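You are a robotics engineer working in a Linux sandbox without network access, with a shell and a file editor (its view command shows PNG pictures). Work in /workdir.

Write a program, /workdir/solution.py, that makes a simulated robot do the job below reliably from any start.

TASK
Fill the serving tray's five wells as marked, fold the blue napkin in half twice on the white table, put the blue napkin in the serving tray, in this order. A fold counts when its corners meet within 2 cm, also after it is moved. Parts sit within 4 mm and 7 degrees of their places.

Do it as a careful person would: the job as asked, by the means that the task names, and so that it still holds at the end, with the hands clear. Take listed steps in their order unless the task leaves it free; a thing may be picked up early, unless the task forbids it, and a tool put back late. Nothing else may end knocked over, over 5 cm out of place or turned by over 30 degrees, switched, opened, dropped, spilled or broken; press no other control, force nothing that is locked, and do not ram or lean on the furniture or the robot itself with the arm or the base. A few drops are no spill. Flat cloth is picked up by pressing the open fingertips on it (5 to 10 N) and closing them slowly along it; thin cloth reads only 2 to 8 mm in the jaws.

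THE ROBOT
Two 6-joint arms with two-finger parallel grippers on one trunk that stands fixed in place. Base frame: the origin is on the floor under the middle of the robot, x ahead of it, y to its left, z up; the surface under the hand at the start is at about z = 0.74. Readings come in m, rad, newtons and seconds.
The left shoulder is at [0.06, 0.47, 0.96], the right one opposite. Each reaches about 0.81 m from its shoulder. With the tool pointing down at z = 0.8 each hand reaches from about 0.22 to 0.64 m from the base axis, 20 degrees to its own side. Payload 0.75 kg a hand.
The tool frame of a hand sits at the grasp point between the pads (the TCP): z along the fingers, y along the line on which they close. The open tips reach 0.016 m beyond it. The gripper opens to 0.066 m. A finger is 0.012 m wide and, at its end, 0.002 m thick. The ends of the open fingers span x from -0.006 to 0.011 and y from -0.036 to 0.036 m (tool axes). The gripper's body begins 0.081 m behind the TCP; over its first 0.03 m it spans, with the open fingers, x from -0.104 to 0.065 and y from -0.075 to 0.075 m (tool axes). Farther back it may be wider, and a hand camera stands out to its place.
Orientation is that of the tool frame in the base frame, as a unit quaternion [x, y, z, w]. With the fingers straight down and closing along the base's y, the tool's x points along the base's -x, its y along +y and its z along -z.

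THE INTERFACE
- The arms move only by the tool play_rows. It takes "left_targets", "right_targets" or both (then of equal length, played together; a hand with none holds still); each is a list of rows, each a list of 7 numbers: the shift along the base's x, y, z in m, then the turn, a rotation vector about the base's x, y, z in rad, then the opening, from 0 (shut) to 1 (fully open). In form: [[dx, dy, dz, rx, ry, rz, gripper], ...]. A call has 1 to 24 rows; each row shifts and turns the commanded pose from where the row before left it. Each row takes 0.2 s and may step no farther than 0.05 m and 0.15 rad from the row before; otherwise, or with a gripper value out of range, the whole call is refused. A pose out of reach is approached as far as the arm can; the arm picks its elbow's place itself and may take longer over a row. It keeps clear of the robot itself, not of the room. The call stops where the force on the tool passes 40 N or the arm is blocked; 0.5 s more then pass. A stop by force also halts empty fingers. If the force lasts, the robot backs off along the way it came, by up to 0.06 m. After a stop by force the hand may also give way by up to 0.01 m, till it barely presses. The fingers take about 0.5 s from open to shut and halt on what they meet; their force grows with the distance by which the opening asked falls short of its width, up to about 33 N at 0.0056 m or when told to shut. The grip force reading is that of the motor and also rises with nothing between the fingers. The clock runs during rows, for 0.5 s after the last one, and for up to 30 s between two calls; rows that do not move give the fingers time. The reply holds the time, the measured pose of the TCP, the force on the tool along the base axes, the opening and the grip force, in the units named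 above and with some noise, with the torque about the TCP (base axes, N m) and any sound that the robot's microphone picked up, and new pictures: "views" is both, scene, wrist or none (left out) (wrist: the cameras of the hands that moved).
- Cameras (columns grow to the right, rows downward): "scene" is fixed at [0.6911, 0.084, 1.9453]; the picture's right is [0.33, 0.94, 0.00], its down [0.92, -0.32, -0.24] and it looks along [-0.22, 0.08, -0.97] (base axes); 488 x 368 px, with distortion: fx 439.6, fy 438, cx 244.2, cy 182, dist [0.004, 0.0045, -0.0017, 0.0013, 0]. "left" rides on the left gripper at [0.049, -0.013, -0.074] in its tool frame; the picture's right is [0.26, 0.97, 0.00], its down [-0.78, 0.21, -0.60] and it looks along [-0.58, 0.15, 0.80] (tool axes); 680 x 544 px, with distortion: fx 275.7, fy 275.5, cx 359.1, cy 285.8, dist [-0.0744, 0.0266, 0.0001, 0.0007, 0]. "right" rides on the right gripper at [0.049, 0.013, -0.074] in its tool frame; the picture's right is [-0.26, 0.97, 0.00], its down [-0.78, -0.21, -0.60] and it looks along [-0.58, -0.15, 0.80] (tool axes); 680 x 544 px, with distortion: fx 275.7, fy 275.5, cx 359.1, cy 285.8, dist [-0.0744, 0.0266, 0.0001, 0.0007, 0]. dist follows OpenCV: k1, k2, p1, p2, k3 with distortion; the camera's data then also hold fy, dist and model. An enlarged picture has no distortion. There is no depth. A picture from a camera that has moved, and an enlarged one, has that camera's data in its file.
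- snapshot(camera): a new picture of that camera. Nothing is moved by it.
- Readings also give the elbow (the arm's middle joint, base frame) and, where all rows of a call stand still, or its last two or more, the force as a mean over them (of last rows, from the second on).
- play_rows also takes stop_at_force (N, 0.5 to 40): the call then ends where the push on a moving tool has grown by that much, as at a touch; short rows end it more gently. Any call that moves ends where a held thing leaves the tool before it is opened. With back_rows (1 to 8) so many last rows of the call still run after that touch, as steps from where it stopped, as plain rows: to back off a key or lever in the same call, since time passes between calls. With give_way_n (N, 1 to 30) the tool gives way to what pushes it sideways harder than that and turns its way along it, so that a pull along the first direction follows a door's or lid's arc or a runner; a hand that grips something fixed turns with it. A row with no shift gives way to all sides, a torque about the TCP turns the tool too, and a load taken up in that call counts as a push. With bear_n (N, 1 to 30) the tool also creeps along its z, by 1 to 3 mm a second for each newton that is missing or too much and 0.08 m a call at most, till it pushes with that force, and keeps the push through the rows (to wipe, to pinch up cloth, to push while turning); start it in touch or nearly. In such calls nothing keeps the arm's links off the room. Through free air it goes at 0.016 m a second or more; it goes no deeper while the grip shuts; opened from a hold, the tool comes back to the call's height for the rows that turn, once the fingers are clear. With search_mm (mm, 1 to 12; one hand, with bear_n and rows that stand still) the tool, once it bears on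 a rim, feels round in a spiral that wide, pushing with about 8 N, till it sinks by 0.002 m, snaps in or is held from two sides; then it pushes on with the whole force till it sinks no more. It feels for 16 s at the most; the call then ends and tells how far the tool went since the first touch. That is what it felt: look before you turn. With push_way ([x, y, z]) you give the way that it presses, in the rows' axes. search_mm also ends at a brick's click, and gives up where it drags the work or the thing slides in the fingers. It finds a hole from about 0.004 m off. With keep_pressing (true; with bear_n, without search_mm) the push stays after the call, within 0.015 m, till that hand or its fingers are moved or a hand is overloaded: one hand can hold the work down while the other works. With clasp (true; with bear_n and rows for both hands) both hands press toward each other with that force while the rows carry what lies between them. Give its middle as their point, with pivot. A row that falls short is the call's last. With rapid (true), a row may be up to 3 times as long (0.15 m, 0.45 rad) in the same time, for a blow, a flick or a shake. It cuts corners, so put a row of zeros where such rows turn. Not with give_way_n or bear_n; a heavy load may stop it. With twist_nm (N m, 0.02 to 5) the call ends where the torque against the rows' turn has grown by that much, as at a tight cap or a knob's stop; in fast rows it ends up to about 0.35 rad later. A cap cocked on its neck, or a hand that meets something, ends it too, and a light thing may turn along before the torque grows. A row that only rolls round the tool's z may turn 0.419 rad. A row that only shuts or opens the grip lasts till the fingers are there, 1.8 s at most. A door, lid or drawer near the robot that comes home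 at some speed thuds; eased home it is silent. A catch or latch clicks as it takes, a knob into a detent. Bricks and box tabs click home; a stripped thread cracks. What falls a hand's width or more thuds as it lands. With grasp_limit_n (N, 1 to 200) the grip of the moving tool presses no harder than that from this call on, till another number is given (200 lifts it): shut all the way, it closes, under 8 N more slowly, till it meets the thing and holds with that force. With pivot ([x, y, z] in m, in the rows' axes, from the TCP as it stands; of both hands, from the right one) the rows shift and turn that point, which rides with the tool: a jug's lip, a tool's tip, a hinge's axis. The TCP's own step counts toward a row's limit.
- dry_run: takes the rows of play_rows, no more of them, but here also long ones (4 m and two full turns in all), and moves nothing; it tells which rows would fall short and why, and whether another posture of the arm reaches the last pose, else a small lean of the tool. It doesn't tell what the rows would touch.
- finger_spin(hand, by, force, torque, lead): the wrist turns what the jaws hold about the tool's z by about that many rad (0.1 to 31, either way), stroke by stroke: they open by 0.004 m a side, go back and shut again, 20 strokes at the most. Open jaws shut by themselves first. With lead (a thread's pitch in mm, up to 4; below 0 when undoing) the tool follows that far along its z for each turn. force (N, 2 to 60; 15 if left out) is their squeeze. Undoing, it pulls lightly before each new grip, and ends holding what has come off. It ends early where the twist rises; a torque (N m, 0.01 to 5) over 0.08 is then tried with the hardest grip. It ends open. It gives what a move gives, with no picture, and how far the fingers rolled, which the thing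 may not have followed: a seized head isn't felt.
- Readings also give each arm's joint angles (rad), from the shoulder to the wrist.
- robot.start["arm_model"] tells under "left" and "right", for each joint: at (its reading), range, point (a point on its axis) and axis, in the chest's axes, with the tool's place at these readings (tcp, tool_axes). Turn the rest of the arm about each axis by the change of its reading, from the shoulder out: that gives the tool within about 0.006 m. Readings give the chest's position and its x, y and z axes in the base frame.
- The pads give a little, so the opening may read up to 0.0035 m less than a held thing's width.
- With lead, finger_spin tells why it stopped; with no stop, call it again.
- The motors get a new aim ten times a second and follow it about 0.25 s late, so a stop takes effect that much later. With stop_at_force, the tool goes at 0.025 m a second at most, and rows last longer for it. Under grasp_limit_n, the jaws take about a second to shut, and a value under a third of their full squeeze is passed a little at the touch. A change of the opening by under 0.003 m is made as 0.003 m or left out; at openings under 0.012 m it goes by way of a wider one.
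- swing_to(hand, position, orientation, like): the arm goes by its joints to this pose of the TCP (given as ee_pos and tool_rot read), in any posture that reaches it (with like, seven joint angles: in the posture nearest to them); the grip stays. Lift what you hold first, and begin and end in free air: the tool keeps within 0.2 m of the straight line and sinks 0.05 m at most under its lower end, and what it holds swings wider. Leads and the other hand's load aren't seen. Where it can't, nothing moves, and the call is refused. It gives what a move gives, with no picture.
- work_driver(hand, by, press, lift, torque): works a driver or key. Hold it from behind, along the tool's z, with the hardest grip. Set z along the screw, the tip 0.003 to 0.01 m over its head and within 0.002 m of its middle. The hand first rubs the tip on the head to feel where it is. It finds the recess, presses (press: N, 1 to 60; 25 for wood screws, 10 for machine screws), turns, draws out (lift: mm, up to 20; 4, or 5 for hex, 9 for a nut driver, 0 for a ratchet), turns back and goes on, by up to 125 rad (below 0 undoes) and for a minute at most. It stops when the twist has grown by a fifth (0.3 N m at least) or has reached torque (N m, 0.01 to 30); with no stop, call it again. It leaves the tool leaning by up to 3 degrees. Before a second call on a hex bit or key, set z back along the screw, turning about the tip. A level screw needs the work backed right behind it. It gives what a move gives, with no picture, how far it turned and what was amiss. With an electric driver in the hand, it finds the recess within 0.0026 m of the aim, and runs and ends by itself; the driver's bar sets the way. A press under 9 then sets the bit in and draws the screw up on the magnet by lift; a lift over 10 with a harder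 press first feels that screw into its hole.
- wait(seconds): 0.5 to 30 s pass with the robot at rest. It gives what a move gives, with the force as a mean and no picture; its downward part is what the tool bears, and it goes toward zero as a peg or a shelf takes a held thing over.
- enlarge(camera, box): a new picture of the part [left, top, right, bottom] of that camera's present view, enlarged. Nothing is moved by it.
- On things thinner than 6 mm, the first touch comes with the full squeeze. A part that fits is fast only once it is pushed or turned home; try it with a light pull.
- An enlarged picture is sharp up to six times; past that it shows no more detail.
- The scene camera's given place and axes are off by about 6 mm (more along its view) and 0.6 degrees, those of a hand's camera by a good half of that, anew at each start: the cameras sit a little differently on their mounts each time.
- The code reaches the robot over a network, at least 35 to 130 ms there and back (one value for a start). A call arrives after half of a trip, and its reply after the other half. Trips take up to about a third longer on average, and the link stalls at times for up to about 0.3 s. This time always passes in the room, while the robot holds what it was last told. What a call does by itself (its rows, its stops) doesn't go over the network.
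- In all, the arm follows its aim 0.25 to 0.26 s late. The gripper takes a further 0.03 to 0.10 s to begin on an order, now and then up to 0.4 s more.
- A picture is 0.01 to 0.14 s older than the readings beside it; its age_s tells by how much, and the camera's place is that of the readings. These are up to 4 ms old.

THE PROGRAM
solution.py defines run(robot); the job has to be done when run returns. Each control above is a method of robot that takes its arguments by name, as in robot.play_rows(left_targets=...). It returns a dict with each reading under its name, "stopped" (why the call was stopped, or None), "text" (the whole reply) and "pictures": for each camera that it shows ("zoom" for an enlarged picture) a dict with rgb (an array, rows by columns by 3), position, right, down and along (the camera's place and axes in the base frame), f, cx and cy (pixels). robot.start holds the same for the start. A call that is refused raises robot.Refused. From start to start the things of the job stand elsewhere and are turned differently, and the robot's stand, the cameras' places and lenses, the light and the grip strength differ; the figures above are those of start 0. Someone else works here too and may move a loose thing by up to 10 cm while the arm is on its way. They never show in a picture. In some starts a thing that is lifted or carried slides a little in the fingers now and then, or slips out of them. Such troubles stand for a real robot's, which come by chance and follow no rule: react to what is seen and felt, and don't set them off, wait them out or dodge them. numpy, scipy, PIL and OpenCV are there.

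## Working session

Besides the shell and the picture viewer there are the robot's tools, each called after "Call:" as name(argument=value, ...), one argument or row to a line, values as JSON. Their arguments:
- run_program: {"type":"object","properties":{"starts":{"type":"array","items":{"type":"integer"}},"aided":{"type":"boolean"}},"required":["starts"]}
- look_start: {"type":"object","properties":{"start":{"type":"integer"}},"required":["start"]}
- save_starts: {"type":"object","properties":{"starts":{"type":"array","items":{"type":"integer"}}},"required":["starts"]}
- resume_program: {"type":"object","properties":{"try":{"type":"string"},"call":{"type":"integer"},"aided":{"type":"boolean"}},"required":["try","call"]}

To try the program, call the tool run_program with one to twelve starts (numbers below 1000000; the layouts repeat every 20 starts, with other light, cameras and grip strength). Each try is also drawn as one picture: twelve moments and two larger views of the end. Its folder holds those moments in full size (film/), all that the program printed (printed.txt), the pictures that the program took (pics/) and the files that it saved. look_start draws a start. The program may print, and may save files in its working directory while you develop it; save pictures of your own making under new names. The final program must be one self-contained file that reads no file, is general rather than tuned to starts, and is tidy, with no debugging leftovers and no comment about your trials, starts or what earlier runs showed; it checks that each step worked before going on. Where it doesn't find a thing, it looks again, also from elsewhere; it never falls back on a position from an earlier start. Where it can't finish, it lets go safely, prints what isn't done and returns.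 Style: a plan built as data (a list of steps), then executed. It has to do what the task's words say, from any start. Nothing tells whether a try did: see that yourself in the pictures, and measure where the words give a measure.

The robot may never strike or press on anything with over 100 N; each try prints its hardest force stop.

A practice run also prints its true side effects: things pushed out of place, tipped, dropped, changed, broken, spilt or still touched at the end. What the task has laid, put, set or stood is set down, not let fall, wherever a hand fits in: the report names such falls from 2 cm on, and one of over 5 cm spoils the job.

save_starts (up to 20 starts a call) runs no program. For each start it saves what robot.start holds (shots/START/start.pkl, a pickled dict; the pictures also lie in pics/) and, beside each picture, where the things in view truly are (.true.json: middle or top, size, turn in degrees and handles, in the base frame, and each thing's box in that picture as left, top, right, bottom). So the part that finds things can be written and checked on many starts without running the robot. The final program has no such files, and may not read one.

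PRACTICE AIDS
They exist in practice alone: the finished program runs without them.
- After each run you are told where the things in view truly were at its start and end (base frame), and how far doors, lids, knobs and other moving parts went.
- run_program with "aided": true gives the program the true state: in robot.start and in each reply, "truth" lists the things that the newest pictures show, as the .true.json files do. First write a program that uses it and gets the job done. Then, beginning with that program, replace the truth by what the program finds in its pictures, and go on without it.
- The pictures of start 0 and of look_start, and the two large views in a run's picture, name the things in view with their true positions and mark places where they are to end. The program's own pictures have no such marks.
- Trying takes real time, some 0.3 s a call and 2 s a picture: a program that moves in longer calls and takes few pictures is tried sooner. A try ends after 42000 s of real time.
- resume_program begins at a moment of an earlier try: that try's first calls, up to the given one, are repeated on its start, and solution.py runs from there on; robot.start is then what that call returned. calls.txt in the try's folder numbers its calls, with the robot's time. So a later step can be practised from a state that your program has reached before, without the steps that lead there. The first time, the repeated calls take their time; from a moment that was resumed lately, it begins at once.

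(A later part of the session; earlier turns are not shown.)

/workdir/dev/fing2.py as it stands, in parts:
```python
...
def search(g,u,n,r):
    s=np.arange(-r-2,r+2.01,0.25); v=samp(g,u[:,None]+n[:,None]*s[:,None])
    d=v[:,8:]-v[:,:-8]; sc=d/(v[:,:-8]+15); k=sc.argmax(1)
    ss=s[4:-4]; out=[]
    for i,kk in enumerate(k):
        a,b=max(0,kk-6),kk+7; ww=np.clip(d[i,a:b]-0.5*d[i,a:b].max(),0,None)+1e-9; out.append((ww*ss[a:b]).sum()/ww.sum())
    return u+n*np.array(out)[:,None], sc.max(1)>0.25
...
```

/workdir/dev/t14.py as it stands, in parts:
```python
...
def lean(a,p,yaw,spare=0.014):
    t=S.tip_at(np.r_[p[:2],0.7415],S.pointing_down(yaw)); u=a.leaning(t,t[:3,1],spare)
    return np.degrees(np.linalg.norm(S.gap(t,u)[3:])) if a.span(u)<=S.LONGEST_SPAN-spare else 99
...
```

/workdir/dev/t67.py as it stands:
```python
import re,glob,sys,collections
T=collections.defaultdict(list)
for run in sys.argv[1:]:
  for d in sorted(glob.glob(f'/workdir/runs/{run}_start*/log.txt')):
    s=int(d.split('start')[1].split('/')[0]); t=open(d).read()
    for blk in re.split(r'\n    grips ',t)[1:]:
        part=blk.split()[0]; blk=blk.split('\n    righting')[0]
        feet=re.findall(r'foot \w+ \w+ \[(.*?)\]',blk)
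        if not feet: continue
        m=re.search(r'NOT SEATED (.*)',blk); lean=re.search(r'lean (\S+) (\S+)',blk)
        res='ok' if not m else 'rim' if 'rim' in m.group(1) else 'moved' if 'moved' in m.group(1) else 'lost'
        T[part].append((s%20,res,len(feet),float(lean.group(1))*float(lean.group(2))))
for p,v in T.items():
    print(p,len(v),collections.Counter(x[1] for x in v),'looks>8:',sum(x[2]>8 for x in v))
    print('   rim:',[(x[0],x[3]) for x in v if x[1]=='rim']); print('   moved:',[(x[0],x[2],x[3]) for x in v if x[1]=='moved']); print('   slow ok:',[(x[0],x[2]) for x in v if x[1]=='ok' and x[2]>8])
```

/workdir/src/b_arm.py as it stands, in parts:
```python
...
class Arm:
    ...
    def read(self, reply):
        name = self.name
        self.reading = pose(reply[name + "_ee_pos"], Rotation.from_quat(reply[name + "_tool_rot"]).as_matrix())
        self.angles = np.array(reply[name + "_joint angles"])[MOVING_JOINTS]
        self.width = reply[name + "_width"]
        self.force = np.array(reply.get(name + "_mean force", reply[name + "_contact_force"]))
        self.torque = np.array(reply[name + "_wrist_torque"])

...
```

```bash
cd /workdir && python3 dev/t67.py 049 050 051 052 043 | grep -E 'Counter|rim:|moved:'; cat src/f_fold.py
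```

```text
dip 34 Counter({'ok': 31, 'moved': 2, 'rim': 1}) looks>8: 7
   rim: [(14, 16.0)]
   moved: [(10, 6, -28.0), (17, 7, 16.0)]
juice 33 Counter({'ok': 29, 'rim': 4}) looks>8: 9
   rim: [(3, 16.0), (4, 0.0), (4, 0.0), (7, -8.0)]
   moved: []
pepper 66 Counter({'ok': 47, 'rim': 13, 'moved': 6}) looks>8: 27
   rim: [(9, 0.0), (10, -43.0), (10, -43.0), (12, 16.0), (12, -16.0), (16, -28.0), (13, -33.0), (13, -33.0), (13, -33.0), (13, -33.0), (13, -33.0), (13, -28.0), (16, -38.0)]
   moved: [(6, 1, 16.0), (10, 6, -43.0), (13, 1, -38.0), (16, 1, -43.0), (5, 8, 0.0), (10, 6, -43.0)]
salt 53 Counter({'ok': 47, 'rim': 6}) looks>8: 13
   rim: [(17, 0.0), (12, 16.0), (8, 8.0), (4, 0.0), (2, -38.0), (3, -38.0)]
   moved: []
butter 38 Counter({'ok': 34, 'rim': 3, 'moved': 1}) looks>8: 8
   rim: [(10, 22.0), (16, 16.0), (16, -22.0)]
   moved: [(3, 7, 38.0)]


# ---------------------------------------------------------------- taking hold of cloth

# A pinch: the tool's pose and opening as the fingertips meet the table, and its pose at each width while they shut.
Pinch = namedtuple("Pinch", "tool opening at")


def astride(arm, point, yaw, opening, spare=0.012):
    """A pinch in which both fingers gather the cloth toward the point between them."""
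    tool = tip_at(point, pointing_down(yaw))
    tool = arm.leaning(tool, tool[:3, 1], spare)
    return Pinch(tool, opening, lambda width: tool)


def nip(anchor, outward, opening, axes, tilt, lag):
    """A pinch in which one finger stays on the cloth at the anchor and the other one sweeps the border up against it.

    The hand tilts, so that the sweeping finger keeps to the bare table.
    """
    tilted = turn(np.cross(UP, outward) * tilt)

    def at(width):
        sweeper = on_table(anchor) + outward * (width - lag * min(1, (opening - width) / 0.018)) + UP * 0.006 * abs(axes[2, 0])
        return tip_at(sweeper - tilted @ outward * width / 2, tilted @ axes[:3, :3])

    return Pinch(at(opening), opening, at)


def backed_off(arm, tool):
    return arm.leaning(raised(tool @ pose(-0.05 * UP), 0.045), tool[:3, 1], 0.006)


def lift_off(body, arms):
    body.move({arm: [raised(arm.tool, 0.025), backed_off(arm, arm.tool)] for arm in arms}, step=0.025)


def press(body, edges, pinches, force, hover, tries=1, **options):
    """Presses the open fingertips on the cloth; False if the hand cameras do not find its edges where they were.

    With more than one try, a hand that lands off its place or with one finger higher is set down anew.
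    """
    body.travel({arm: [cruising(arm, arm.tool), backed_off(arm, each.tool)] for arm, each in pinches.items()},
                {arm: each.opening for arm, each in pinches.items()}, views="wrist")
    goals = {}
    for arm, each in pinches.items():
        if arm.take_bearings(body.hand_view(arm), lambda eye: edges, 0.002 * (hover > 0.02)) is None:
            return False
        out = level(arm.bearing(each.tool[:3, 3]))
        give = np.r_[-(0.0004 + 0.00045 * force) * out, 0.009 * np.cross(UP, out)]
        goals[arm] = raised(nudged(each.tool, give, apply(each.tool, TIP)), hover)
    for left_over in range(tries)[::-1]:
        body.travel(goals)
        body.play({arm: [arm.reading_for(goal)] * (6 + int(hover / 0.003)) for arm, goal in goals.items()},
                  bear_n=force, push_way=DOWN, views="wrist", **options)
        for arm, goal in list(goals.items()):
            tool = pinches[arm].tool
            error = np.r_[(apply(arm.tool, TIP) - apply(tool, TIP)) * [1, 1, 0], gap(tool, arm.tool)[3:]]
            note("pressed", arm.name, 1e3 * (apply(arm.tool, TIP) - apply(tool, TIP)), np.degrees(error[3:]))
            goals[arm] = nudged(goal, -0.8 * error, apply(goal, TIP))
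            if abs(error[:3] @ tool[:3, 1]) < 0.002 and abs(error[3:] @ np.cross(UP, tool[:3, 1])) < 0.0095:
                del goals[arm]
        if not goals or not left_over:
            return True
        lift_off(body, goals)


def drag(body, edges, holds, shift, force):
    """Presses the open fingertips on the cloth and draws it along by the shift, or till it is taut."""
    if press(body, edges, holds, force, 0.012):
        body.play({arm: straight(arm.aim, pose(arm.aim[:3, 3] + shift, arm.aim), 0.006) for arm in holds}, bear_n=force, push_way=DOWN)
        for arm, each in holds.items(): note("dragged", arm.name, 1e3 * (apply(arm.tool, TIP) - apply(each.tool, TIP)))
        lift_off(body, holds)


def pinch(body, edges, pinches, force, hover, tries=1):
    """Shuts the pressed fingertips along the cloth; False, with the cloth let go again, if one has caught nothing."""
    def sweep(shares):
        widths = {arm: np.r_[np.linspace(each.opening, 0.013, 11), np.zeros(4)][shares] for arm, each in pinches.items()}
        ways = {arm: [nudged(arm.aim, gap(each.at(arm.opening), each.at(width))) for width in widths[arm]] for arm, each in pinches.items()}
        body.play(ways, widths, bear_n=force, push_way=DOWN, views="wrist")

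    if not press(body, edges, pinches, force, hover, tries):
        return False
    sweep(np.arange(1, 15))
    for arm, each in pinches.items(): note("closed", arm.name, 1e3 * (apply(arm.tool, TIP) - apply(each.at(0), TIP)), np.degrees(gap(each.at(0), arm.tool)[3:]), "WIDTH", round(1e3 * arm.width, 1))
    nap("closed")
    missed = [arm for arm in pinches if arm.width < THINNEST_HOLD]
    if missed:
        lift_off(body, missed)
        pinches = {arm: each for arm, each in pinches.items() if arm not in missed}
        if pinches:
            sweep(np.arange(10, -1, -1))
            lift_off(body, pinches)
    return not missed


def check_hold(arms):
    if min(arm.width for arm in arms) < THINNEST_HOLD:
        raise Trouble("the napkin has slipped out of the fingers")


def let_go(body, arm, outward, opening, way_off=((0, 0.03), (0, 0.08))):
    """Opens the hand so that the finger on the cloth's side stays and the held tail can fall outward.

    Then the hand leaves by these steps outward and up.
    """
    apart = arm.tool[:3, 1] * np.sign(arm.tool[:3, 1] @ outward)
    widths = np.linspace(0.014, opening, 4)
    tools = [pose(arm.tool[:3, 3] + apart * width / 2, arm.tool) for width in widths]
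    body.play({arm: [arm.reading_for(tool) for tool in tools]}, {arm: widths}, views="wrist")
    nap("opened")
    body.move({arm: [arm.leaning(pose(out * outward + height * UP) @ tools[-1], spare=0.004) for out, height in way_off]}, step=0.015, views="wrist")


# ---------------------------------------------------------------- the first fold

CREASE_X, HANGING = 0.364, 0.1575
SCOOP_WAYS = np.radians([-42, -50, -86])
SCOOP_LEAN, SCOOP_OPENING, SCOOP_HEIGHT, HOLD_LEAN = np.radians(57), 0.055, 0.005, np.radians(47)


def scooping(tip, way, lean, opening):
    """The tool with one finger under the other and the lower one's tip at this point, leant along the heading way."""
    tilt = turn(np.cross(level(way), UP) * lean)
    return tip_at(tip + tilt @ level(way) * opening / 2, tilt @ pointing_down(way - np.pi / 2))


def lower_tip(arm):
    return apply(arm.tool, TIP - Y * arm.width / 2)


def draw_clear(body, tray, cloth):
    """Draws the open napkin to the right if it lies too near the tray for the left hand; True if it lay clear."""
    arm, (frame, _) = body.right, cloth.box()
    side = cloth.border(frame[:3, 3], frame[:3, 1])
    hand = apply(astride(body.left, side - 0.024 * frame[:3, 1], heading(-frame[:3, 1]), 0.05).tool, hand_points(0.05))
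    for way in np.arange(0, 0.12, 0.01):
        if min(tray.clearance(points - way * Y) for points in (hand, cloth.outline)) > 0.018 + 0.015 * (way > 0):
            break
    note("draw clear", way)
    hold = astride(arm, cloth.border(frame[:3, 3], -frame[:3, 1]) + 0.035 * frame[:3, 1], heading(frame[:3, 1]), 0.062)
    if way:
        drag(body, cloth.edges, {arm: hold}, -(way + 0.008) * Y, 4)
    return not way


def smooth(body, cloth):
    """Draws the open napkin's near half toward the robot, so that a ridge in its middle flattens out."""
    frame, _ = cloth.box()
    points = {arm: apply(frame, [-0.08, -0.13 * arm.hand, 0]) for arm in body.arms.values()}
    drag(body, cloth.edges, {arm: astride(arm, point, arm.bearing(point), 0.05) for arm, point in points.items()}, -0.045 * frame[:3, 0], 4)


def take_sides(body, tray, weave):
    """Pinches the open napkin at the middles of its left and right side; returns the two pinches."""
    left, right, ridged = body.left, body.right, False
    for attempt in range(8):
        park(body, body.arms.values(), attempt % 2)
        try:
            cloth = see_napkin(body, 0.0015)
            if ridged:
                ridged = False
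                smooth(body, cloth)
                continue
            if attempt < 3 and not draw_clear(body, tray, cloth):
                continue
            weave.learn(cloth); map_truth(weave)
        except Trouble:
            continue
        points = {left: weave.at(0, HALF_SIDE - 0.024), right: weave.at(0, 0.018 - HALF_SIDE)}
        line = points[left] - points[right]
        pinches = {arm: astride(arm, point, heading(line * arm.hand), 0.047) for arm, point in points.items()}
        if pinch(body, cloth.edges, pinches, 4, 0.01, 4):
            return pinches
        ridged = True
    raise Trouble("the open napkin is not found or not caught")


def crease_end(arm, tray):
    """How far to the left the folded napkin can be held, with room for the hand to lie low along its end."""
    def hand(ahead, way, lean=SCOOP_LEAN, opening=SCOOP_OPENING):
        tool = scooping(np.array([CREASE_X + ahead, 0.17 * ahead, TABLE_Z + 0.004]), way, lean, opening)
        return apply(tool, np.r_[hand_points(opening), arm.wrist + grid(*[[-0.04, 0, 0.04]] * 3)])

    points = np.concatenate([hand(0, SCOOP_WAYS[0]), hand(0.04, SCOOP_WAYS[1]), hand(0.085, SCOOP_WAYS[1]),
                             *[hand(0.13, way) for way in np.linspace(*SCOOP_WAYS[1:], 4)], hand(0.13, SCOOP_WAYS[2], HOLD_LEAN, 0)])
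    return next((y for y in np.arange(0.045, -0.04, -0.005) if tray.clearance(points + y * Y) > 0.016), -0.04)


def fold_once(body, tray, weave):
    """Hangs the napkin by the middles of its sides and lays it down doubled, with the crease toward the robot.

    The left hand turns its wrist over on the way, and stays with its lower finger under the crease's end.
    """
    left, right = body.left, body.right
    spots = {arm: each.tool for arm, each in take_sides(body, tray, weave).items()}
    origin = flat(apply(spots[left], TIP), heading(apply(spots[left], TIP) - apply(spots[right], TIP)) - np.pi / 2)
    left_y = crease_end(left, tray); note("left_y", left_y)

    def hands(frame):
        return {arm: arm.leaning(frame @ inverse(origin) @ spot, spare=0.012) for arm, spot in spots.items()}

    def above(ahead, height, roll=0.0):
        return pose([CREASE_X + ahead, left_y, TABLE_Z + height] + left.shift * [1, 1, 0], turn(-Y * roll))

    body.travel({arm: raised(arm.tool, 0.04) for arm in spots}, step=0.02)
    run = 1.18 * HANGING + 0.03
    top, start = pose(origin[:3, 3] - 0.02 * X + UP * (HANGING + 0.024), origin), above(run, HANGING + 0.024, 0.13)
    poses = [hands(frame) for frame in [between(origin, top, 0.5), top] + [between(top, start, k / 4) for k in range(1, 5)]]
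    body.move({arm: [each[arm] for each in poses] for arm in spots}, step=0.025, rest=2, views="wrist")
    nap("hanging")
    check_hold(spots)
    frames = [start]
    for frame in (above(run / 2 + 0.015, HANGING / 2 + 0.02, 0.2), above(0.03, 0.018, 0.26), above(0, 0.009, 0.26)):
        frames += straight(frames[-1], frame, 0.018)
    poses = [hands(frame) for frame in frames]
    tips = np.array([apply(each[left], TIP) for each in poses])
    last = left.reading_for(scooping(tips[-1], SCOOP_WAYS[0], np.radians(44), 0), -1)
    tips += np.linspace(apply(left.aim, TIP) - tips[0], apply(last, TIP) - tips[-1], len(tips))
    wrist = left.angles_for(last, -1)[3:]
    way = left.wrist_way(left.angles_for(left.aim), [wrist[0], 0.2, wrist[2]], [tips[0]] * 10)
    body.play({left: way + way[-1:]})
    over = left.wrist_way(left.angles_for(way[-1], 1), [wrist[0], -0.2, wrist[2]], [tips[0]] * 2)[-1]
    body.swing(left, over, -1)
    way = left.wrist_way(left.angles_for(over, -1), wrist, tips[1:])
    body.play({left: way + way[-1:], right: [right.reading_for(each[right]) for each in poses[1:]]}, views="wrist")
    nap("laid")
    check_hold(spots)
    if left.angles[4] > 0:
        raise Trouble("the left wrist did not stay turned over")
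    body.move({right: raised(right.tool, 0.003)}, {right: 0.02}, rest=1)
    away = [hands(above(*place))[right] for place in ((-0.022, 0.02, 0.13), (-0.03, 0.05), (-0.02, 0.1))]
    body.move({right: away}, step=0.025)
    strip = see_strip(body, weave)
    spread("fold1", weave.frame)
    sides = apply(inverse(weave.frame), [strip.border(weave.at(0.06, y), way * weave.frame[:3, 0]) for y in (-0.14, 0.1) for way in (-1, 1)])
    note("sides", ints(sides[:, 0]))
    if np.ptp(sides[:, 0]) > HALF_SIDE + 0.035:
        raise Trouble("the corners of the first fold do not meet")


def see_strip(body, weave):
    """Looks at the napkin folded once, with the right hand out of the way, and finds the frame of its upper layer."""
    for place in (0, 1):
        park(body, [body.right], place)
        try:
            strip = see_napkin(body, 0.0035)
            frame, sides = strip.box()
            weave.follow(strip, frame @ pose([sides[0] / 2 - HALF_SIDE - 0.004, 0, 0]), lambda threads: threads[:, 0] > 0.05)
            return strip
        except Trouble:
            if place:
                raise


def flat_edges(strip, weave, left_end):
    """The edges of the upper layer's squares where it lies flat, up to this far to the left."""
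    local = apply(inverse(weave.frame), strip.edges.points)
    return strip.edges[(local[:, 0] > 0.04) & (local[:, 1] < left_end)]


# ---------------------------------------------------------------- the second fold

OPEN_TAIL = 0.036
NIP_DEPTHS, NIP_WAY, NIP_LEAN = (0.027, 0.032, 0.029, 0.036, 0.032, 0.04), np.radians(32), np.radians(44)

# Places on the way down as the end is laid over: how far short of its goal and how high the left hand is, then how far
# ahead of it and above it the right hand is. The right hand leaves some slack, or the lower layer would turn.
LAY_OVER = ((0.145, 0.156, -0.011, -0.008), (0.052, 0.07, 0.0, -0.003))
LAY_DOWN = ((0.002, 0.022, -0.002, 0.0), (-0.002, 0.014, -0.003, 0.0))
WAY_OFF_CORNER = ((0.008, 0.008), (0.017, 0.018), (0.028, 0.03), (0.04, 0.05), (0.045, 0.08))


def take_open_corner(body, tray, weave):
    """Slides the left hand's lower finger along under the strip's end and shuts on both layers near the open corner.

    The right hand holds the strip down meanwhile.
    """
    arm, opening = body.left, SCOOP_OPENING
    for attempt in range(3):
        strip = see_strip(body, weave)
        pin = astride(body.right, weave.at(0.1, -0.03), heading(weave.frame[:3, 1]), 0.06)
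        if press(body, flat_edges(strip, weave, 0.13), {body.right: pin}, 3, 0.012, keep_pressing=True):
            break
    frame = weave.frame
    first, (plough, last) = SCOOP_WAYS[0], SCOOP_WAYS[1:] + heading(frame[:3, 0])
    start = lower_tip(arm)
    low = on_table(start) + UP * SCOOP_HEIGHT + 0.006 * level(first)
    goal = weave.at(HALF_SIDE - 0.042, HALF_SIDE - 0.023) + UP * SCOOP_HEIGHT
    state("pinned", arm, low, frame)
    shares = np.linspace(0.2, 1, 5)
    tools = [scooping(start + (low - start) * share, first, np.radians(44 + 13 * share ** 2), opening * share) for share in shares]
    body.play({arm: [arm.reading_for(tool) for tool in tools + tools[-1:]]}, {arm: [0.0, *np.maximum(opening * shares, 0.013)]}, views="wrist")
    state("open", arm, low, frame)
    arm.correct()
    turned = low + 0.3 * (goal - low) + 0.35 * frame[:3, 1] * ((goal - low) @ frame[:3, 1])
    tools = [scooping(low + share * (turned - low), first + share * (plough - first), SCOOP_LEAN, opening) for share in shares]
    body.glide(arm, tools + [scooping(tip, plough, SCOOP_LEAN, opening) for tip in ((turned + goal) / 2, goal)], 0.008, views="wrist")
    state("slid", arm, goal, frame)
    body.glide(arm, [scooping(goal, way, SCOOP_LEAN, opening) for way in np.linspace(plough, last, 8)[1:]], 0.01, views="wrist")
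    state("round", arm, goal, frame)
    widths, shares = [*np.linspace(opening, 0.013, 5)[1:], 0.0, 0.0, 0.0], [0.3, 0.55, 0.8, 1, 1, 1, 1]
    tools = [scooping(goal + UP * share * (0.011 - SCOOP_HEIGHT), last, SCOOP_LEAN + share * (HOLD_LEAN - SCOOP_LEAN), width)
             for share, width in zip(shares, widths)]
    body.play({arm: [arm.reading_for(tool) for tool in tools]}, {arm: widths}, views="wrist")
    state("shut", arm, goal, frame)
    lift_off(body, [body.right])
    check_hold([arm])


def take_closed_corner(body, weave):
    """Nips the crease's left end with the right hand; returns where the nipped place lay, and how far from the end."""
    arm = body.right
    for depth in NIP_DEPTHS:
        strip = see_strip(body, weave)
        across, along = weave.frame[:3, 0], weave.frame[:3, 1]
        anchor = strip.border(weave.at(0, HALF_SIDE - 0.045), -across) + 0.025 * across + (0.045 - depth) * along
        state("seen", body.left, weave.at(HALF_SIDE, HALF_SIDE), weave.frame)
        outward = level(heading(along) + NIP_WAY)
        hold = nip(anchor, outward, depth + 0.023, pointing_down(heading(outward) - np.pi / 2, NIP_LEAN), 0.035, 0.0035)
        if pinch(body, flat_edges(strip, weave, 0.12), {arm: hold}, 3, 0.016):
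            hands(body)
            body.move({arm: tip_at(anchor + 0.004 * across + 0.04 * UP, hold.tool)}, step=0.015, rest=1, views="wrist")
            note("test lift", round(1e3 * arm.width, 1))
            if arm.width > THINNEST_HOLD + 0.0003:
                return anchor, depth
            body.move({arm: tip_at(anchor + 0.01 * UP, hold.tool)}, step=0.015)
            let_go(body, arm, outward, 0.04)
    raise Trouble("the napkin's closed corner is not caught")


def follow_end(body, weave):
    """Shifts the weave's frame to where the strip's right end has slid, if that end is in sight."""
    point, along = weave.at(0.16, -HALF_SIDE), weave.frame[:3, 1]
    area = point[:2] - [0.22, 0.14], point[:2] + [0.06, 0.14]
    view = body.scene_view(grid(*np.transpose(area), [TABLE_Z]))
    with suppress(Trouble):
        slid = Cloth(view, TABLE_Z + 0.002, area).border(point, -along, 0.008) - point; note("end slid", ints(slid @ along))
        if np.linalg.norm(slid) < 0.025:
            weave.frame = pose(slid + 0.002 * along) @ weave.frame


def fold_again(body, tray, weave):
    """Lifts the strip's left end by both corners, draws the strip along, and lays that end over on the other one."""
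    left, right = body.left, body.right
    see_strip(body, weave)
    held = (weave.at(HALF_SIDE, HALF_SIDE) - apply(left.tool, TIP)) @ weave.frame[:3, :3]; note("held", ints(held))
    anchor, depth = take_closed_corner(body, weave)
    tips = {right: anchor, left: on_table(apply(left.tool, TIP))}
    across = weave.frame[:3, 0]
    origin = flat(tips[left], heading(across))
    holds = {arm: inverse(origin) @ tip_at(tip + (arm is right) * 0.002 * across, arm.tool) for arm, tip in tips.items()}

    def carry(frames, step, leads=((0, 0),) * 3, **options):
        """Takes both holds through the frames, the right one ahead and higher by the leads."""
        body.travel({arm: [arm.leaning(frame @ pose(np.r_[0, -lead, rise] * (arm is right)) @ hold, spare=0.004)
                           for frame, (lead, rise) in zip(frames, leads)] for arm, hold in holds.items()}, step=step, **options)
        hands(body)
        check_hold(holds)

    def laid(back, height):
        return flat(weave.at(HALF_SIDE, -HALF_SIDE), heading(weave.frame[:3, 0])) @ pose([-held[0] - 0.001, OPEN_TAIL + back, height])

    carry([origin @ pose([0, 0, 0.05])], 0.02, views="wrist")
    top = pose([origin[0, 3], 0.14 + left.shift[1], TABLE_Z + 0.19])
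    carry([origin @ pose([0, 0.01, 0.11]), top], 0.025, [(0, -0.008)] * 2, views="wrist")
    drawn = see_napkin(body, 0.0035)
    end = drawn.outline[drawn.outline[:, 1] < drawn.outline[:, 1].min() + 0.06]
    guess = flat([end[:, 0].max() - HALF_SIDE - 0.003, end[:, 1].min() + HALF_SIDE + 0.005], 0.0)
    weave.follow(drawn, guess, lambda threads: (threads[:, 0] > 0.05) & (threads[:, 1] < -0.06))
    state("drawn", left, weave.at(HALF_SIDE, -HALF_SIDE), weave.frame); note("yaw", np.degrees(heading(weave.frame[:3, 0])), np.degrees(heading(across)))
    holds[right][:2, 3] += [-0.005, depth - OPEN_TAIL - apply(inverse(origin), anchor)[1]]
    carry([laid(*place[:2]) for place in LAY_OVER], 0.02, [place[2:] for place in LAY_OVER], views="both")
    state("half", left, weave.at(HALF_SIDE, -HALF_SIDE), weave.frame)
    follow_end(body, weave)
    carry([laid(*place[:2]) for place in LAY_DOWN], 0.012, [place[2:] for place in LAY_DOWN], views="both")
    state("laid", left, weave.at(HALF_SIDE, -HALF_SIDE), weave.frame)
    let_go(body, right, -weave.frame[:3, 1], 0.044)
    park(body, [right])
    let_go(body, left, -weave.frame[:3, 1], 0.046, WAY_OFF_CORNER)
    spread("left off", weave.frame)
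    body.move({left: left.leaning(top @ holds[left], spare=0.004)})
    body.swing(left, left.reading_for(pose([0.36, 0.25, 1.0], pointing_down(-1.6)), 1), 1)
    under = weave.at(np.array([0, HALF_SIDE]), -HALF_SIDE)
    see_square(body, weave, 0.0)
    misses = weave.at(np.array([0, -HALF_SIDE]), HALF_SIDE) - under
    say("FOLD2 misses closed, open", ints(misses[:, :2]))
    if np.linalg.norm(misses, axis=1).max() > 0.035:
        raise Trouble("the corners of the second fold do not meet")


def see_square(body, weave, floor):
    """Looks at the napkin folded twice, with the hands out of the way, and finds the frame of its upper layer."""
    for place in (0, 1):
        park(body, body.arms.values(), place)
        try:
            square = see_napkin(body, floor + 0.007)
            frame, sides = square.box()
            guess = frame @ pose([sides[0] / 2 - HALF_SIDE - 0.005, HALF_SIDE + 0.005 - sides[1] / 2, 0], turn(np.pi * UP))
            weave.follow(square, guess, lambda threads: (threads[:, 0] < -0.05) & (threads[:, 1] > 0.05))
            return square
        except Trouble as t:
            note("see_square", t)
            if place:
                raise
```

```bash
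cd /workdir && cat src/g_carry.py dev/e22.py; cat dev/clean.py; cat dev/build.sh
```

```text
# ---------------------------------------------------------------- laying the napkin in the tray

SPINE_HOLD, TOWED_LENGTH = 0.034, 0.135


def towing(start, end):
    """Frames for a hand that tows a flat thing from lying behind the frame start to lying behind the frame end."""
    tails = [apply(start, -TOWED_LENGTH * Y), apply(end, -(TOWED_LENGTH + 0.06) * Y)]
    length = np.linalg.norm(tails[1] - tails[0])
    curve = CubicHermiteSpline([0, length], tails, [start[:3, 1], end[:3, 1]])
    frames = [flat(curve(way), heading(curve(way, 1)) - np.pi / 2) @ pose(TOWED_LENGTH * Y) for way in np.arange(0.006, length, 0.012)]
    return frames + straight(frames[-1], end, 0.012)


def towing_heights(tray, frames):
    """How high the napkin's leading edge has to be at each frame to pass over the rim and the parts."""
    ways = np.r_[0, np.cumsum(np.linalg.norm(np.diff([frame[:3, 3] for frame in frames], axis=0), axis=1))]
    needs = np.full(len(frames), 0.062)
    for index, frame in enumerate(frames):
        for part in tray.tops:
            aside, ahead, height = apply(inverse(frame), tray.top(part)[:3, 3])
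            if abs(aside) < 0.095 + part.radius and abs(ahead) < 0.025 + part.radius:
                needs[index] = max(needs[index], height + 0.04)
    heights = (needs - 0.7 * abs(ways - ways[:, None])).max(1)
    return np.minimum(heights, np.minimum(0.035 + 1.2 * ways, FLOOR_TOP + 0.012 + 0.9 * (ways[-1] - ways)))


def bay_frame(tray):
    """The frame of the napkin's place in the tray, with y along the side of the tray that runs to the left."""
    middle, yaw = apply(tray.frame, BAY_MIDDLE), heading(tray.frame[:3, 0])
    frame = flat(middle, wrap(4 * yaw) / 4)
    if tray.frame[:3, 1] @ frame[:3, 1] < -0.7:
        return flat(middle + 0.035 * tray.frame[:3, 0], wrap(4 * yaw) / 4)
    return frame


def lay_in_tray(body, tray, weave):
    """Nips the folded napkin by its spine, lifts that over the rim and tows the rest after it into the tray."""
    arm = body.left
    for attempt in range(3):
        tray.survey(body)
        square = see_square(body, weave, 0.0); spread("before carry", weave.frame)
        frame, sides = square.box(); note("stack", ints(frame[:2, 3]), ints(sides), np.degrees(heading(frame[:3, 0])))
        ahead = -weave.frame[:3, 1]
        anchor = square.border(frame[:3, 3], ahead, 0.03) - (SPINE_HOLD + 0.005 * attempt) * ahead
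        hold = nip(anchor, ahead, min(FULL_OPENING, SPINE_HOLD + 0.018 + 0.003 * attempt), astride(arm, anchor, heading(ahead) - np.pi / 2, 0).tool, 0.157, 0.005)
        if pinch(body, square.edges[(square.edges.points - anchor) @ ahead < -0.01], {arm: hold}, 4, 0.022):
            break
    else:
        raise Trouble("the folded napkin is not caught")
    start = flat(apply(arm.tool, TIP), heading(ahead) - np.pi / 2)
    frames = towing(start, bay_frame(tray) @ pose(Y * ((anchor - frame[:3, 3]) @ ahead + 0.012)))
    tools = [arm.leaning(tip_at(apply(each, UP * height), each @ pose(axes=pointing_down(0))), spare=0.008)
             for each, height in zip(frames, towing_heights(tray, frames))]
    note("room", round(1e3 * min(tray.clearance(apply(tool, hand_points(0))) for tool in tools[:-3])), ints(towing_heights(tray, frames)))
    tools = [raised(arm.tool, 0.02)] + tools
    for way in np.array_split(np.arange(len(tools)), 4):
        body.travel({arm: [tools[index] for index in way]}, step=0.02, views="both"); spread("towing")
        check_hold([arm])
    let_go(body, arm, frames[-1][:3, 1], 0.04)


def check_tray(body, tray, weave):
    """Looks whether the parts are still in their wells and the napkin lies flat within the rim."""
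    tray.survey(body)
    square = see_square(body, weave, FLOOR_TOP); spread("END", weave.frame)
    local = apply(inverse(tray.frame), square.outline) - BAY_MIDDLE
    say("FINAL seated", len(tray.seated), "margins", ints(BAY_HALF + local.min(0)[:2]), ints(BAY_HALF - local.max(0)[:2]), "sides", ints(square.box()[1]))
    if len(tray.seated) < len(PARTS):
        raise Trouble("a part has left its well")
    if (abs(local[:, :2]) - BAY_HALF).max() > 0.015:
        raise Trouble("the napkin lies over the tray's rim")


# ---------------------------------------------------------------- the plan

Step = namedtuple("Step", "what action things")


def make_plan():
    weave = Weave()
    return [Step("find the tray and its parts", get_bearings, ()),
            *[Step(f"stand the {part.name} in its well", fill_well, (part,)) for part in PARTS],
            Step("fold the napkin in half", fold_once, (weave,)),
            Step("take the folded napkin's open corner", take_open_corner, (weave,)),
            Step("fold the napkin in half again", fold_again, (weave,)),
            Step("lay the napkin in the tray", lay_in_tray, (weave,)),
            Step("check the filled tray", check_tray, (weave,))]


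def run(robot):
    body, tray, plan = Body(robot), Tray(), make_plan()
    for index, step in enumerate(plan):
        try:
            step.action(body, tray, *step.things)
        except (Trouble, robot.Refused) as trouble:
            print(f"Stopped: {trouble}.\nNot done: {'; '.join(each.what for each in plan[index:])}.")
            with suppress(Trouble, robot.Refused):
                stand_down(body)
            return
        print(f"Done: {step.what}.")
def nip_trial(body, tray, weave):
    V["depths"] = V["depths"][:V.get("tries", 1)]
    try: take_closed_corner(body, weave); print("CAUGHT", round(1e3 * body.right.width, 1))
    except Trouble as t: print("MISSED", t)
def trial(robot): drive(robot, lambda s: {})
"""Builds the clean solution.py from src/ without the development aids."""
import re, glob, sys, json, runpy
DEV = r'(?:note|say|trace|nap|state|spread|map_truth|keep)\(|hands\(body\)'
V = json.load(open("dev/V.json"))
out = []
for path in sorted(glob.glob("src/[a-y]_*.py")):
    for line in open(path).read().split("\n")[:-1]:
        text = line.strip()
        if re.match(rf'(?:for [^:]*: |if [^:]*: )?(?:{DEV})', text) or text.endswith("#D"): continue
        out.append(re.sub(rf'; (?:{DEV}).*$', '', line))
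text = "\n".join(out) + "\n"
text = re.sub(r'V\["(\w+)"\]', lambda m: repr(V[m.group(1)]), text)
text = text.replace("except Trouble as t:", "except Trouble:")
target = sys.argv[1] if len(sys.argv) > 1 else "solution.py"
open(target, "w").write(text)
m = runpy.run_path(target); assert "run" in m
print("clean", len(out), "lines; longest", max(map(len, out)), "; left over:", re.findall(rf'\b(?:{DEV})', text))
#!/bin/bash
cd /workdir; cat src/[a-y]_*.py src/z_dev.py "$@" > solution.py; python3 -m py_compile solution.py && python3 -c "
import runpy; m=runpy.run_path('solution.py'); assert 'run' in m and 'trial' in m; print('built')"
```

```bash
cd /workdir && cat src/z_dev.py; cat dev/t50.py
```

```text
# ---- development aids
import time, os, pickle
np.set_printoptions(precision=1, suppress=True, linewidth=200)
T0 = time.time()
CALLS = [0]
TRUTH = {}
LOG = open("log.txt", "w") if "runs" in os.getcwd() else None
def say(*a): print(*a, file=LOG, flush=True)
def note(*a): say("   ", *a)
def trace(body, reply, plans):
    odd = [l for l in reply["text"].split("\n") if not l.startswith(("left_", "right_", "chest", "t:")) and "joints allow" not in l]
    o = f'[{CALLS[0]}] t={reply["t"]:.1f} ({time.time()-T0:.0f})'
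    for arm in plans: o += f' | {arm.name[0]} {1e3*arm.tool[:3,3]} e{1e3*gap(arm.aim,arm.reading)[:3]} F{arm.force.round()} w{1e3*arm.width:.1f}'
    say(o, *odd, reply["stopped"] or "")
class Spy:
    def __init__(s, robot):
        s._r = robot; s.start = robot.start; s.Refused = robot.Refused; s.log = [("start", {}, robot.start)]; s._see(robot.start)
    def _see(s, r):
        seen = set()
        for t in r.get("truth") or []:
            if t["name"] not in seen: TRUTH[t["name"]] = t; seen.add(t["name"])
    def __getattr__(s, name):
        def call(**k):
            r = getattr(s._r, name)(**k); CALLS[0] += 1; s._see(r)
            if LOG: pickle.dump((name, k, {a: b for a, b in r.items() if a != "pictures"}), open("calls.pkl", "ab"))
            return r
        return call
def keep(kind, view, part, top, across=None, path="kept.pkl"):
    if LOG or path != "kept.pkl": pickle.dump(dict(kind=kind, call=CALLS[0], part=part.name, camera=view.camera.copy(), top=top, across=across, hidden=cv2.imencode(".png", view.hidden)[1], truth=next((t for n, t in TRUTH.items() if part.name in n and "label" not in n and "well" not in n and "tilt" in t), None)), open(path, "ab"))
def nap(tag=""):
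    t = TRUTH.get("blue napkin")
    if t is None: return
    c = np.array(t["own_corners"]); d = lambda i, j: round(1e3 * np.linalg.norm(c[i] - c[j]))
    say("    NAPKIN", tag, (1e3 * c).round().astype(int).tolist(), t["top_z"], t["lies_open"], "d03 d12 d01 d23 d02 d13", d(0, 3), d(1, 2), d(0, 1), d(2, 3), d(0, 2), d(1, 3)); return c
def start_number():
    import re
    return int(re.search(r"start(\d+)", os.getcwd()).group(1))
V = {}
SEEN = [np.eye(3)[:2]]
def corners(): return np.array(TRUTH["blue napkin"]["own_corners"])
def seen_corners():
    c = corners(); return np.c_[np.c_[c[:, :2], np.ones(4)] @ SEEN[0].T, c[:, 2]]
def similar(a, b):
    a, b = a @ [1, 1j], b @ [1, 1j]; k = np.vdot(a - a.mean(), b - b.mean()) / np.vdot(a - a.mean(), a - a.mean()); t = b.mean() - k * a.mean()
    return np.array([[k.real, -k.imag, t.real], [k.imag, k.real, t.imag]])
def map_truth(weave):
    if not TRUTH: return
    seen = weave.at(HALF_SIDE * np.array([-1, -1, 1, 1]), HALF_SIDE * np.array([1, -1, -1, 1]))[:, :2]
    SEEN[0] = similar(corners()[:, :2], seen)
    note("truth map residual", 1e3 * (seen_corners()[:, :2] - seen).ravel())
def ints(x): return np.round(1e3 * np.asarray(x)).astype(int).tolist()
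def state(tag, arm, goal, frame):
    if not TRUTH: return
    axes = frame[:3, :3].T
    say("AT", tag, "tip off", ints(axes @ (lower_tip(arm) - goal)), "corners from goal", ints((seen_corners() - on_table(goal)) @ axes.T), "top", TRUTH["blue napkin"]["top_z"], "w", round(1e3 * arm.width, 1))
def spread(tag, frame=np.eye(4)):
    if not TRUTH: return
    c = seen_corners(); w = np.linalg.norm(c[:, None] - c, axis=2).max()
    say("SPREAD", tag, round(1e3 * w), ints((c - on_table(c[1:3].mean(0))) @ frame[:3, :3]), "at", ints(c[1:3].mean(0)[:2]), "top", TRUTH["blue napkin"]["top_z"], TRUTH["blue napkin"]["lies_open"])
def hands(body):
    B = np.r_[HAND_BOXES, [[[-0.027, -0.06, -0.068], [0.027, 0.06, -0.04]]]]; P = np.concatenate([grid(*np.linspace(lo, hi, 5).T) for lo, hi in B]); a, b = body.left.tool, body.right.tool
    note("hands", round(1e3 * min(box_distance(apply(inverse(a) @ b, P), B), box_distance(apply(inverse(b) @ a, P), B))), ints(apply(b, TIP) - apply(a, TIP)), np.degrees(body.left.angles[3:]).round(), np.degrees(body.right.angles[3:]).round())
def run(robot):
    try: trial(robot)
    except Trouble as t: say("TROUBLE", t)
    except Exception:
        import traceback; say("CRASH", traceback.format_exc())
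        if LOG is None: raise
class Keeper(pickle.Pickler):
    def persistent_id(s, o):
        if isinstance(o, Spy): return "robot"
        if isinstance(o, Part): return "part:" + o.name
        if isinstance(o, type) and globals().get(o.__name__) is o and o.__module__ == Part.__module__: return "class:" + o.__name__
def checkpoint(path, index, body, tray, weave):
    body.overview._blurred = {}
    with open(path, "wb") as f: Keeper(f).dump((index, body, tray, weave, SEEN[0], CALLS[0], dict(TRUTH)))
def restore(path, spy):
    class Loader(pickle.Unpickler):
        def persistent_load(s, p):
            return spy if p == "robot" else next(x for x in PARTS if x.name == p[5:]) if p.startswith("part:") else globals()[p[6:]]
    index, body, tray, weave, SEEN[0], CALLS[0], truth = Loader(open(path, "rb")).load()
    TRUTH.update(truth)
    return index, body, tray, weave
def drive(robot, variant, skip=lambda step: False):
    """The whole plan, or a queued job (dev/jobs/START_*.json: run, call, V, do) from a checkpoint."""
    import glob, json
    s = start_number(); spy = Spy(robot); plan = make_plan(); first = 0; job = None
    V.update(json.load(open("/workdir/dev/V.json")))
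    if robot.start["t"] > 0:
        for f in sorted(glob.glob(f"/workdir/dev/jobs/{s}_*.json")):
            try: os.rename(f, f + ".taken"); job = json.load(open(f + ".taken")); break
            except OSError: pass
        first, body, tray, weave = restore(f"/workdir/runs/{job['run']}_start{s}/ck_{job['call']}.pkl", spy)
        plan = [step._replace(things=(weave,)) if step.things and isinstance(step.things[0], Weave) else step for step in plan]
        V.update(job["V"]); say("JOB", job)
        if job.get("do"): return globals()[job["do"]](body, tray, weave)
    else:
        if LOG: pickle.dump(robot.start, open("start.pkl", "wb"))
        body, tray, weave = Body(spy), Tray(), plan[-1].things[0]; V.update(variant(s))
    say("VARIANT", V)
    for index, step in list(enumerate(plan))[first:(job or {}).get("until")]:
        if not job and skip(step): continue
        say("STEP", step.what, CALLS[0])
        if LOG and not job: checkpoint(f"ck_{CALLS[0]}.pkl", index, body, tray, weave)
        try: step.action(body, tray, *step.things)
        except Trouble as t:
            if step.action is not fill_well: raise
            say("TROUBLE", t)
    say("DONE")
import re,glob,sys
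import numpy as np
rows=[]
for run in sys.argv[1:]:
  for d in sorted(glob.glob(f'/workdir/runs/{run}_start*'),key=lambda x:int(x.split('start')[-1])):
    try: t=open(d+'/log.txt').read()
    except OSError: continue
    if 'NAPKIN hanging' not in t or 'SPREAD fold1' not in t: continue
    u=t[:t.index('NAPKIN hanging')]
    m=re.findall(r'NAPKIN closed (\[\[.*?\]\]).*d13 (.*)',u); w=re.findall(r'closed (left|right).*WIDTH (\S+)',u)
    c=np.array(eval(re.search(r'SPREAD fold1 \d+ (\[\[.*?\]\])',t).group(1)))
    dd=list(map(int,m[-1][1].split()))
    rows.append((min(dd[:2]),d[-11:],len(m),dd[:2],[x[1] for x in w[-2:]],(c[0]-c[3])[:2].tolist(),(c[1]-c[2])[:2].tolist(),re.findall(r'sides (\[.*?\])',t)[:1]))
print(len(rows),'retries',sum(r[2]>1 for r in rows))
rows.sort()
for r in rows[:10]+rows[len(rows)//2:][:2]+rows[-4:]: print(*r[1:])
a=np.array([r[5]+r[6] for r in rows]); print(np.percentile(a,[0,5,50,95,100],axis=0))
```

```bash
cd /workdir && cat > dev/t70.py <<'E'
import re,glob,sys,collections
T=collections.defaultdict(collections.Counter)
for run in sys.argv[1:]:
  for d in sorted(glob.glob(f'/workdir/runs/{run}_start*/log.txt')):
    s=int(d.split('start')[1].split('/')[0]); t=open(d).read()
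    for blk in re.split(r'\n    grips ',t)[1:]:
        part=blk.split()[0]; blk=blk.split('\n    righting')[0]
        feet=re.findall(r'foot \w+ \w+ \[(.*?)\]',blk)
        if not feet: continue
        m=re.search(r'NOT SEATED (.*)',blk); lean=re.search(r'lean (\S+) (\S+)',blk)
        res='ok' if not m else 'rim' if 'rim' in m.group(1) else 'moved' if 'moved' in m.group(1) else 'lost'
        l=float(lean.group(1))*float(lean.group(2))
        k=('shaker' if part in('salt','pepper') else 'pot', 'back' if l<-25 else 'fwd' if l>25 else 'up')
        T[k][res]+=1; T[k]['looks']+=len(feet); T[k]['n']+=1
for k in sorted(T): print(k,dict(T[k]))
E
python3 dev/t70.py 043 049 050 051 052; echo; python3 dev/t70.py 053; echo; python3 dev/t50.py $(ls runs | cut -d_ -f1 | sort -u | awk '$1>=36')
```

```text
('pot', 'back') {'ok': 3, 'looks': 38, 'n': 4, 'moved': 1}
('pot', 'fwd') {'ok': 15, 'looks': 102, 'n': 16, 'moved': 1}
('pot', 'up') {'ok': 76, 'looks': 614, 'n': 85, 'rim': 8, 'moved': 1}
('shaker', 'back') {'rim': 12, 'looks': 343, 'n': 40, 'ok': 24, 'moved': 4}
('shaker', 'up') {'ok': 70, 'looks': 586, 'n': 79, 'rim': 7, 'moved': 2}

('pot', 'back') {'ok': 2, 'looks': 26, 'n': 2}
('pot', 'fwd') {'ok': 8, 'looks': 74, 'n': 8}
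('pot', 'up') {'ok': 26, 'looks': 324, 'n': 28, 'rim': 2}
('shaker', 'back') {'ok': 8, 'looks': 211, 'n': 14, 'rim': 6}
('shaker', 'up') {'ok': 16, 'looks': 155, 'n': 17, 'moved': 1}

107 retries 0
043_start61 1 [325, 287] ['2.2', '2.7'] [3, 17] [12, 18] ['[14, 190, 1, 180]']
046_start68 1 [297, 320] ['3.5', '2.0'] [10, 6] [2, 6] ['[1, 179, 2, 179]']
/037_start0 1 [321, 306] ['4.9', '2.7'] [22, -7] [-20, -4] ['[-2, 179, 1, 179]']
046_start77 1 [322, 310] ['2.1', '3.7'] [20, -3] [-8, -4] ['[3, 177, 1, 179]']
037_start17 1 [317, 322] ['4.0', '2.0'] [17, -13] [-34, -10] ['[-16, 179, -2, 178]']
038_start10 1 [318, 322] ['1.7', '3.7'] [12, 4] [0, 4] ['[0, 182, 2, 180]']
047_start61 1 [318, 322] ['1.6', '2.4'] [11, 5] [0, 6] ['[0, 181, 1, 180]']
/036_start4 1 [319, 321] ['1.7', '2.0'] [14, 4] [0, 6] ['[-1, 179, 1, 177]']
043_start63 1 [319, 322] ['1.9', '1.5'] [15, 4] [0, 4] ['[1, 181, 4, 180]']
044_start61 1 [319, 322] ['1.6', '1.9'] [12, 4] [0, 6] ['[0, 180, 2, 180]']
038_start17 1 [321, 322] ['2.4', '4.4'] [13, 6] [4, 6] ['[1, 181, 2, 179]']
039_start40 1 [321, 323] ['2.0', '2.0'] [15, 5] [2, 6] ['[0, 180, 1, 177]']
036_start18 1 [323, 323] ['1.8', '1.8'] [13, 5] [4, 2] ['[1, 180, 1, 180]']
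043_start60 1 [323, 323] ['2.0', '2.0'] [13, 5] [2, 4] ['[0, 179, 2, 177]']
045_start70 1 [323, 323] ['2.3', '2.3'] [10, 6] [2, 6] ['[-1, 179, 1, 179]']
046_start67 1 [323, 323] ['2.0', '2.0'] [12, 3] [0, 4] ['[0, 181, 3, 180]']
[[  3. -13. -34. -12.]
 [  8.   2.  -2.   2.]
 [ 13.   5.   2.   4.]
 [ 20.   6.   2.   6.]
 [ 25.  17.  12.  18.]]
```

```bash
cd /workdir && diff dev/src_052/b_arm.py src/b_arm.py; diff dev/src_052/d_tray_see.py src/d_tray_see.py; diff dev/src_052/e_fill.py src/e_fill.py | head -80
```

```text
5c5
< FULL_OPENING = 0.066
---
> FULL_OPENING, THINNEST_HOLD = 0.066, 0.0009
10a11
> LIFT, WRIST = [1], [3, 4]
144a146,152
>     def easing(self, point, target):
>         """The turns of the shoulder's lift and of the wrist that bring a point of the tool's frame to a target near by."""
>         angles = self.angles_for(self.aim)
>         eased = angles.copy()
>         self.bring(eased, LIFT + WRIST, point, apply(self.aim, point) + target - apply(self.aim_tool, point))
>         return eased - angles
> 
392,393c400,401
<     def ease(self, arm, point, target, step=0.006, **options):
<         """Brings a point of the tool's frame to a target near by, with the shoulder's lift and the wrist alone.
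---
>     def ease(self, arm, point, target, step=0.006, joints=LIFT + WRIST, **options):
>         """Brings a point of the tool's frame to a target near by, or does only the share of some joints in that.
397,399c405,407
<         angles, start, shift = arm.angles_for(arm.aim), apply(arm.aim, point), target - apply(arm.aim_tool, point)
<         shares = np.linspace(0, 1, int(np.linalg.norm(shift) / step) + 2)[1:]
<         way = [arm.bring(angles, [1, 3, 4], point, start + share * shift) for share in shares]
---
>         angles, change = arm.angles_for(arm.aim), arm.easing(point, target) * np.isin(range(6), joints)
>         shares = np.linspace(0, 1, int(np.linalg.norm(target - apply(arm.tool, point)) / step) + 2)[1:]
>         way = [arm.kinematics(angles + share * change)[0] for share in shares]
403,410d410
< 
<     def settle(self, goals, within=0.0015, tries=3):
<         """Brings the arms to their true poses despite the joints' friction."""
<         for _ in range(tries):
<             self.travel(goals)
<             goals = {arm: goal for arm, goal in goals.items() if np.linalg.norm(gap(arm.tool, goal)[:3]) > within}
<             if not goals:
<                 break
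190a191,195
> def shows_top(view, part, top):
>     """Whether the camera sees enough of the part's top to place it; a cap that is seen nearly edge-on does not do."""
>     return part.wall or unit(view.camera[:3, 3] - top[:3, 3]) @ top[:3, 2] > 0.4
> 
> 
192c197
<     """The same from near by: by both edges of a rim, by the holes in a cap, or by the outline if the cap is edge-on."""
---
>     """Like top_match, but from near by: by both edges of a rim, or by the holes in a cap."""
197,198d201
<     if unit(view.camera[:3, 3] - frame[:3, 3]) @ frame[:3, 2] < 0.5:
<         return outline_match(view, part, frame, steps, width)
35a36,39
> def parked(arm, place):
>     return pose(PARKS[arm.name][place], pointing_down(-0.3 * arm.hand))
> 
> 
38c42,60
<     body.travel({arm: [cruising(arm, arm.tool), pose(PARKS[arm.name][place], pointing_down(-0.3 * arm.hand))] for arm in arms})
---
>     body.travel({arm: [cruising(arm, arm.tool), parked(arm, place)] for arm in arms})
> 
> 
> def unwind(body, arm):
>     """If the forearm is rolled far round, raises the hand with its wrist as it is and swings it to its parking place."""
>     if abs(arm.angles[3]) > 1.4:
>         angles, tip = arm.angles_for(arm.aim), apply(arm.aim, TIP)
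>         body.play({arm: arm.wrist_way(angles, angles[3:], np.linspace(tip, [*tip[:2], CRUISE_Z + 0.04], 6))})
>         body.swing(arm, arm.reading_for(parked(arm, 0), 1), 1)
> 
> 
> def stand_down(body):
>     """Sets down what the hands hold, lets go, and takes them away."""
>     holders = {arm: 0.0 for arm in body.arms.values() if arm.opening == 0 and arm.width > THINNEST_HOLD}
>     for _ in range(3 if holders else 0):
>         body.grip(holders, rows=24, bear_n=2, push_way=DOWN)
>     for arm in holders:
>         body.grip({arm: min(FULL_OPENING, arm.width + 0.02)}, rows=4)
>         body.move({arm: raised(arm.tool, 0.1)}, step=0.02)
203c225
<         for match, reach in searches:
---
>         for match, reach in searches if shows_top(view, part, top) else ():
224c246,247
<             return inverse(arm.tool) @ tray.top(part)
---
>             held = inverse(arm.tool) @ tray.top(part); note("off centre", part.name, shows_top(body.hand_view(arm), part, tray.top(part)), 1e3 * apply(held, -UP * part.depth))
>             return held if shows_top(body.hand_view(arm), part, tray.top(part)) else pose(-Y * apply(held, -UP * part.depth)) @ held
246a270,271
>     if not shows_top(view, part, top):
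>         return top
280,281c305,306
<     def lower(height):
<         body.ease(arm, apply(held, -UP * part.height), rim() + UP * height, 0.004, views="wrist")
---
>     def lower(height, joints=LIFT + WRIST):
>         body.ease(arm, apply(held, -UP * part.height), rim() + UP * height, 0.004, joints, views="wrist")
283a309,312
>     def miss():
>         """By how much the foot would miss the well's middle if the shoulder alone lowered it."""
>         return 0.25 * np.linalg.norm(arm.easing(apply(held, -UP * part.height), rim())[WRIST] * [np.sin(arm.angles[4]), 1])
> 
285,286c314,317
<         for height in (0.006, 0.004, 0.003, 0.002):
<             if np.linalg.norm(lower(height)[:2]) < 0.0008:
---
>         height = lower(0.006)[2]
>         for _ in range(5):
>             note("miss", round(1e3 * miss(), 1))
>             if miss() < 0.0006 and height < 0.009:
288c319,320
<         if lower(-0.005)[2] > -0.0025:
---
>             height = (lower(0.0, WRIST) if 0.001 < height < 0.009 else lower(0.005))[2]
>         if lower(-0.005, LIFT)[2] > -0.0025:
290,292c322,327
<         body.ease(arm, apply(held, -UP * part.height), rim() + UP * (0.001 - depth), 0.004)
<         reached = apply(arm.tool @ held, -UP * part.height) - rim(); note("reached", 1e3 * reached)
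<         return reached[2] < -0.0085 and np.linalg.norm(reached[:2]) < 0.003
---
>         for _ in range(2):
>             body.ease(arm, apply(held, -UP * part.height), rim() + UP * (0.001 - depth), 0.004)
>             reached = apply(arm.tool @ held, -UP * part.height) - rim(); note("reached", 1e3 * reached)
>             if reached[2] < -0.0085:
>                 return np.linalg.norm(reached[:2]) < 0.003
>         return False
341c376,377
<         body.grip({arm: 0.0}, rows=8, bear_n=2, push_way=DOWN)
---
>     if arm.width > part.radius:
>         body.grip({arm: 0.0}, rows=8 if arm.tool[2, 3] < place[2, 3] + 0.02 else 24, bear_n=2, push_way=DOWN)
343a380
```

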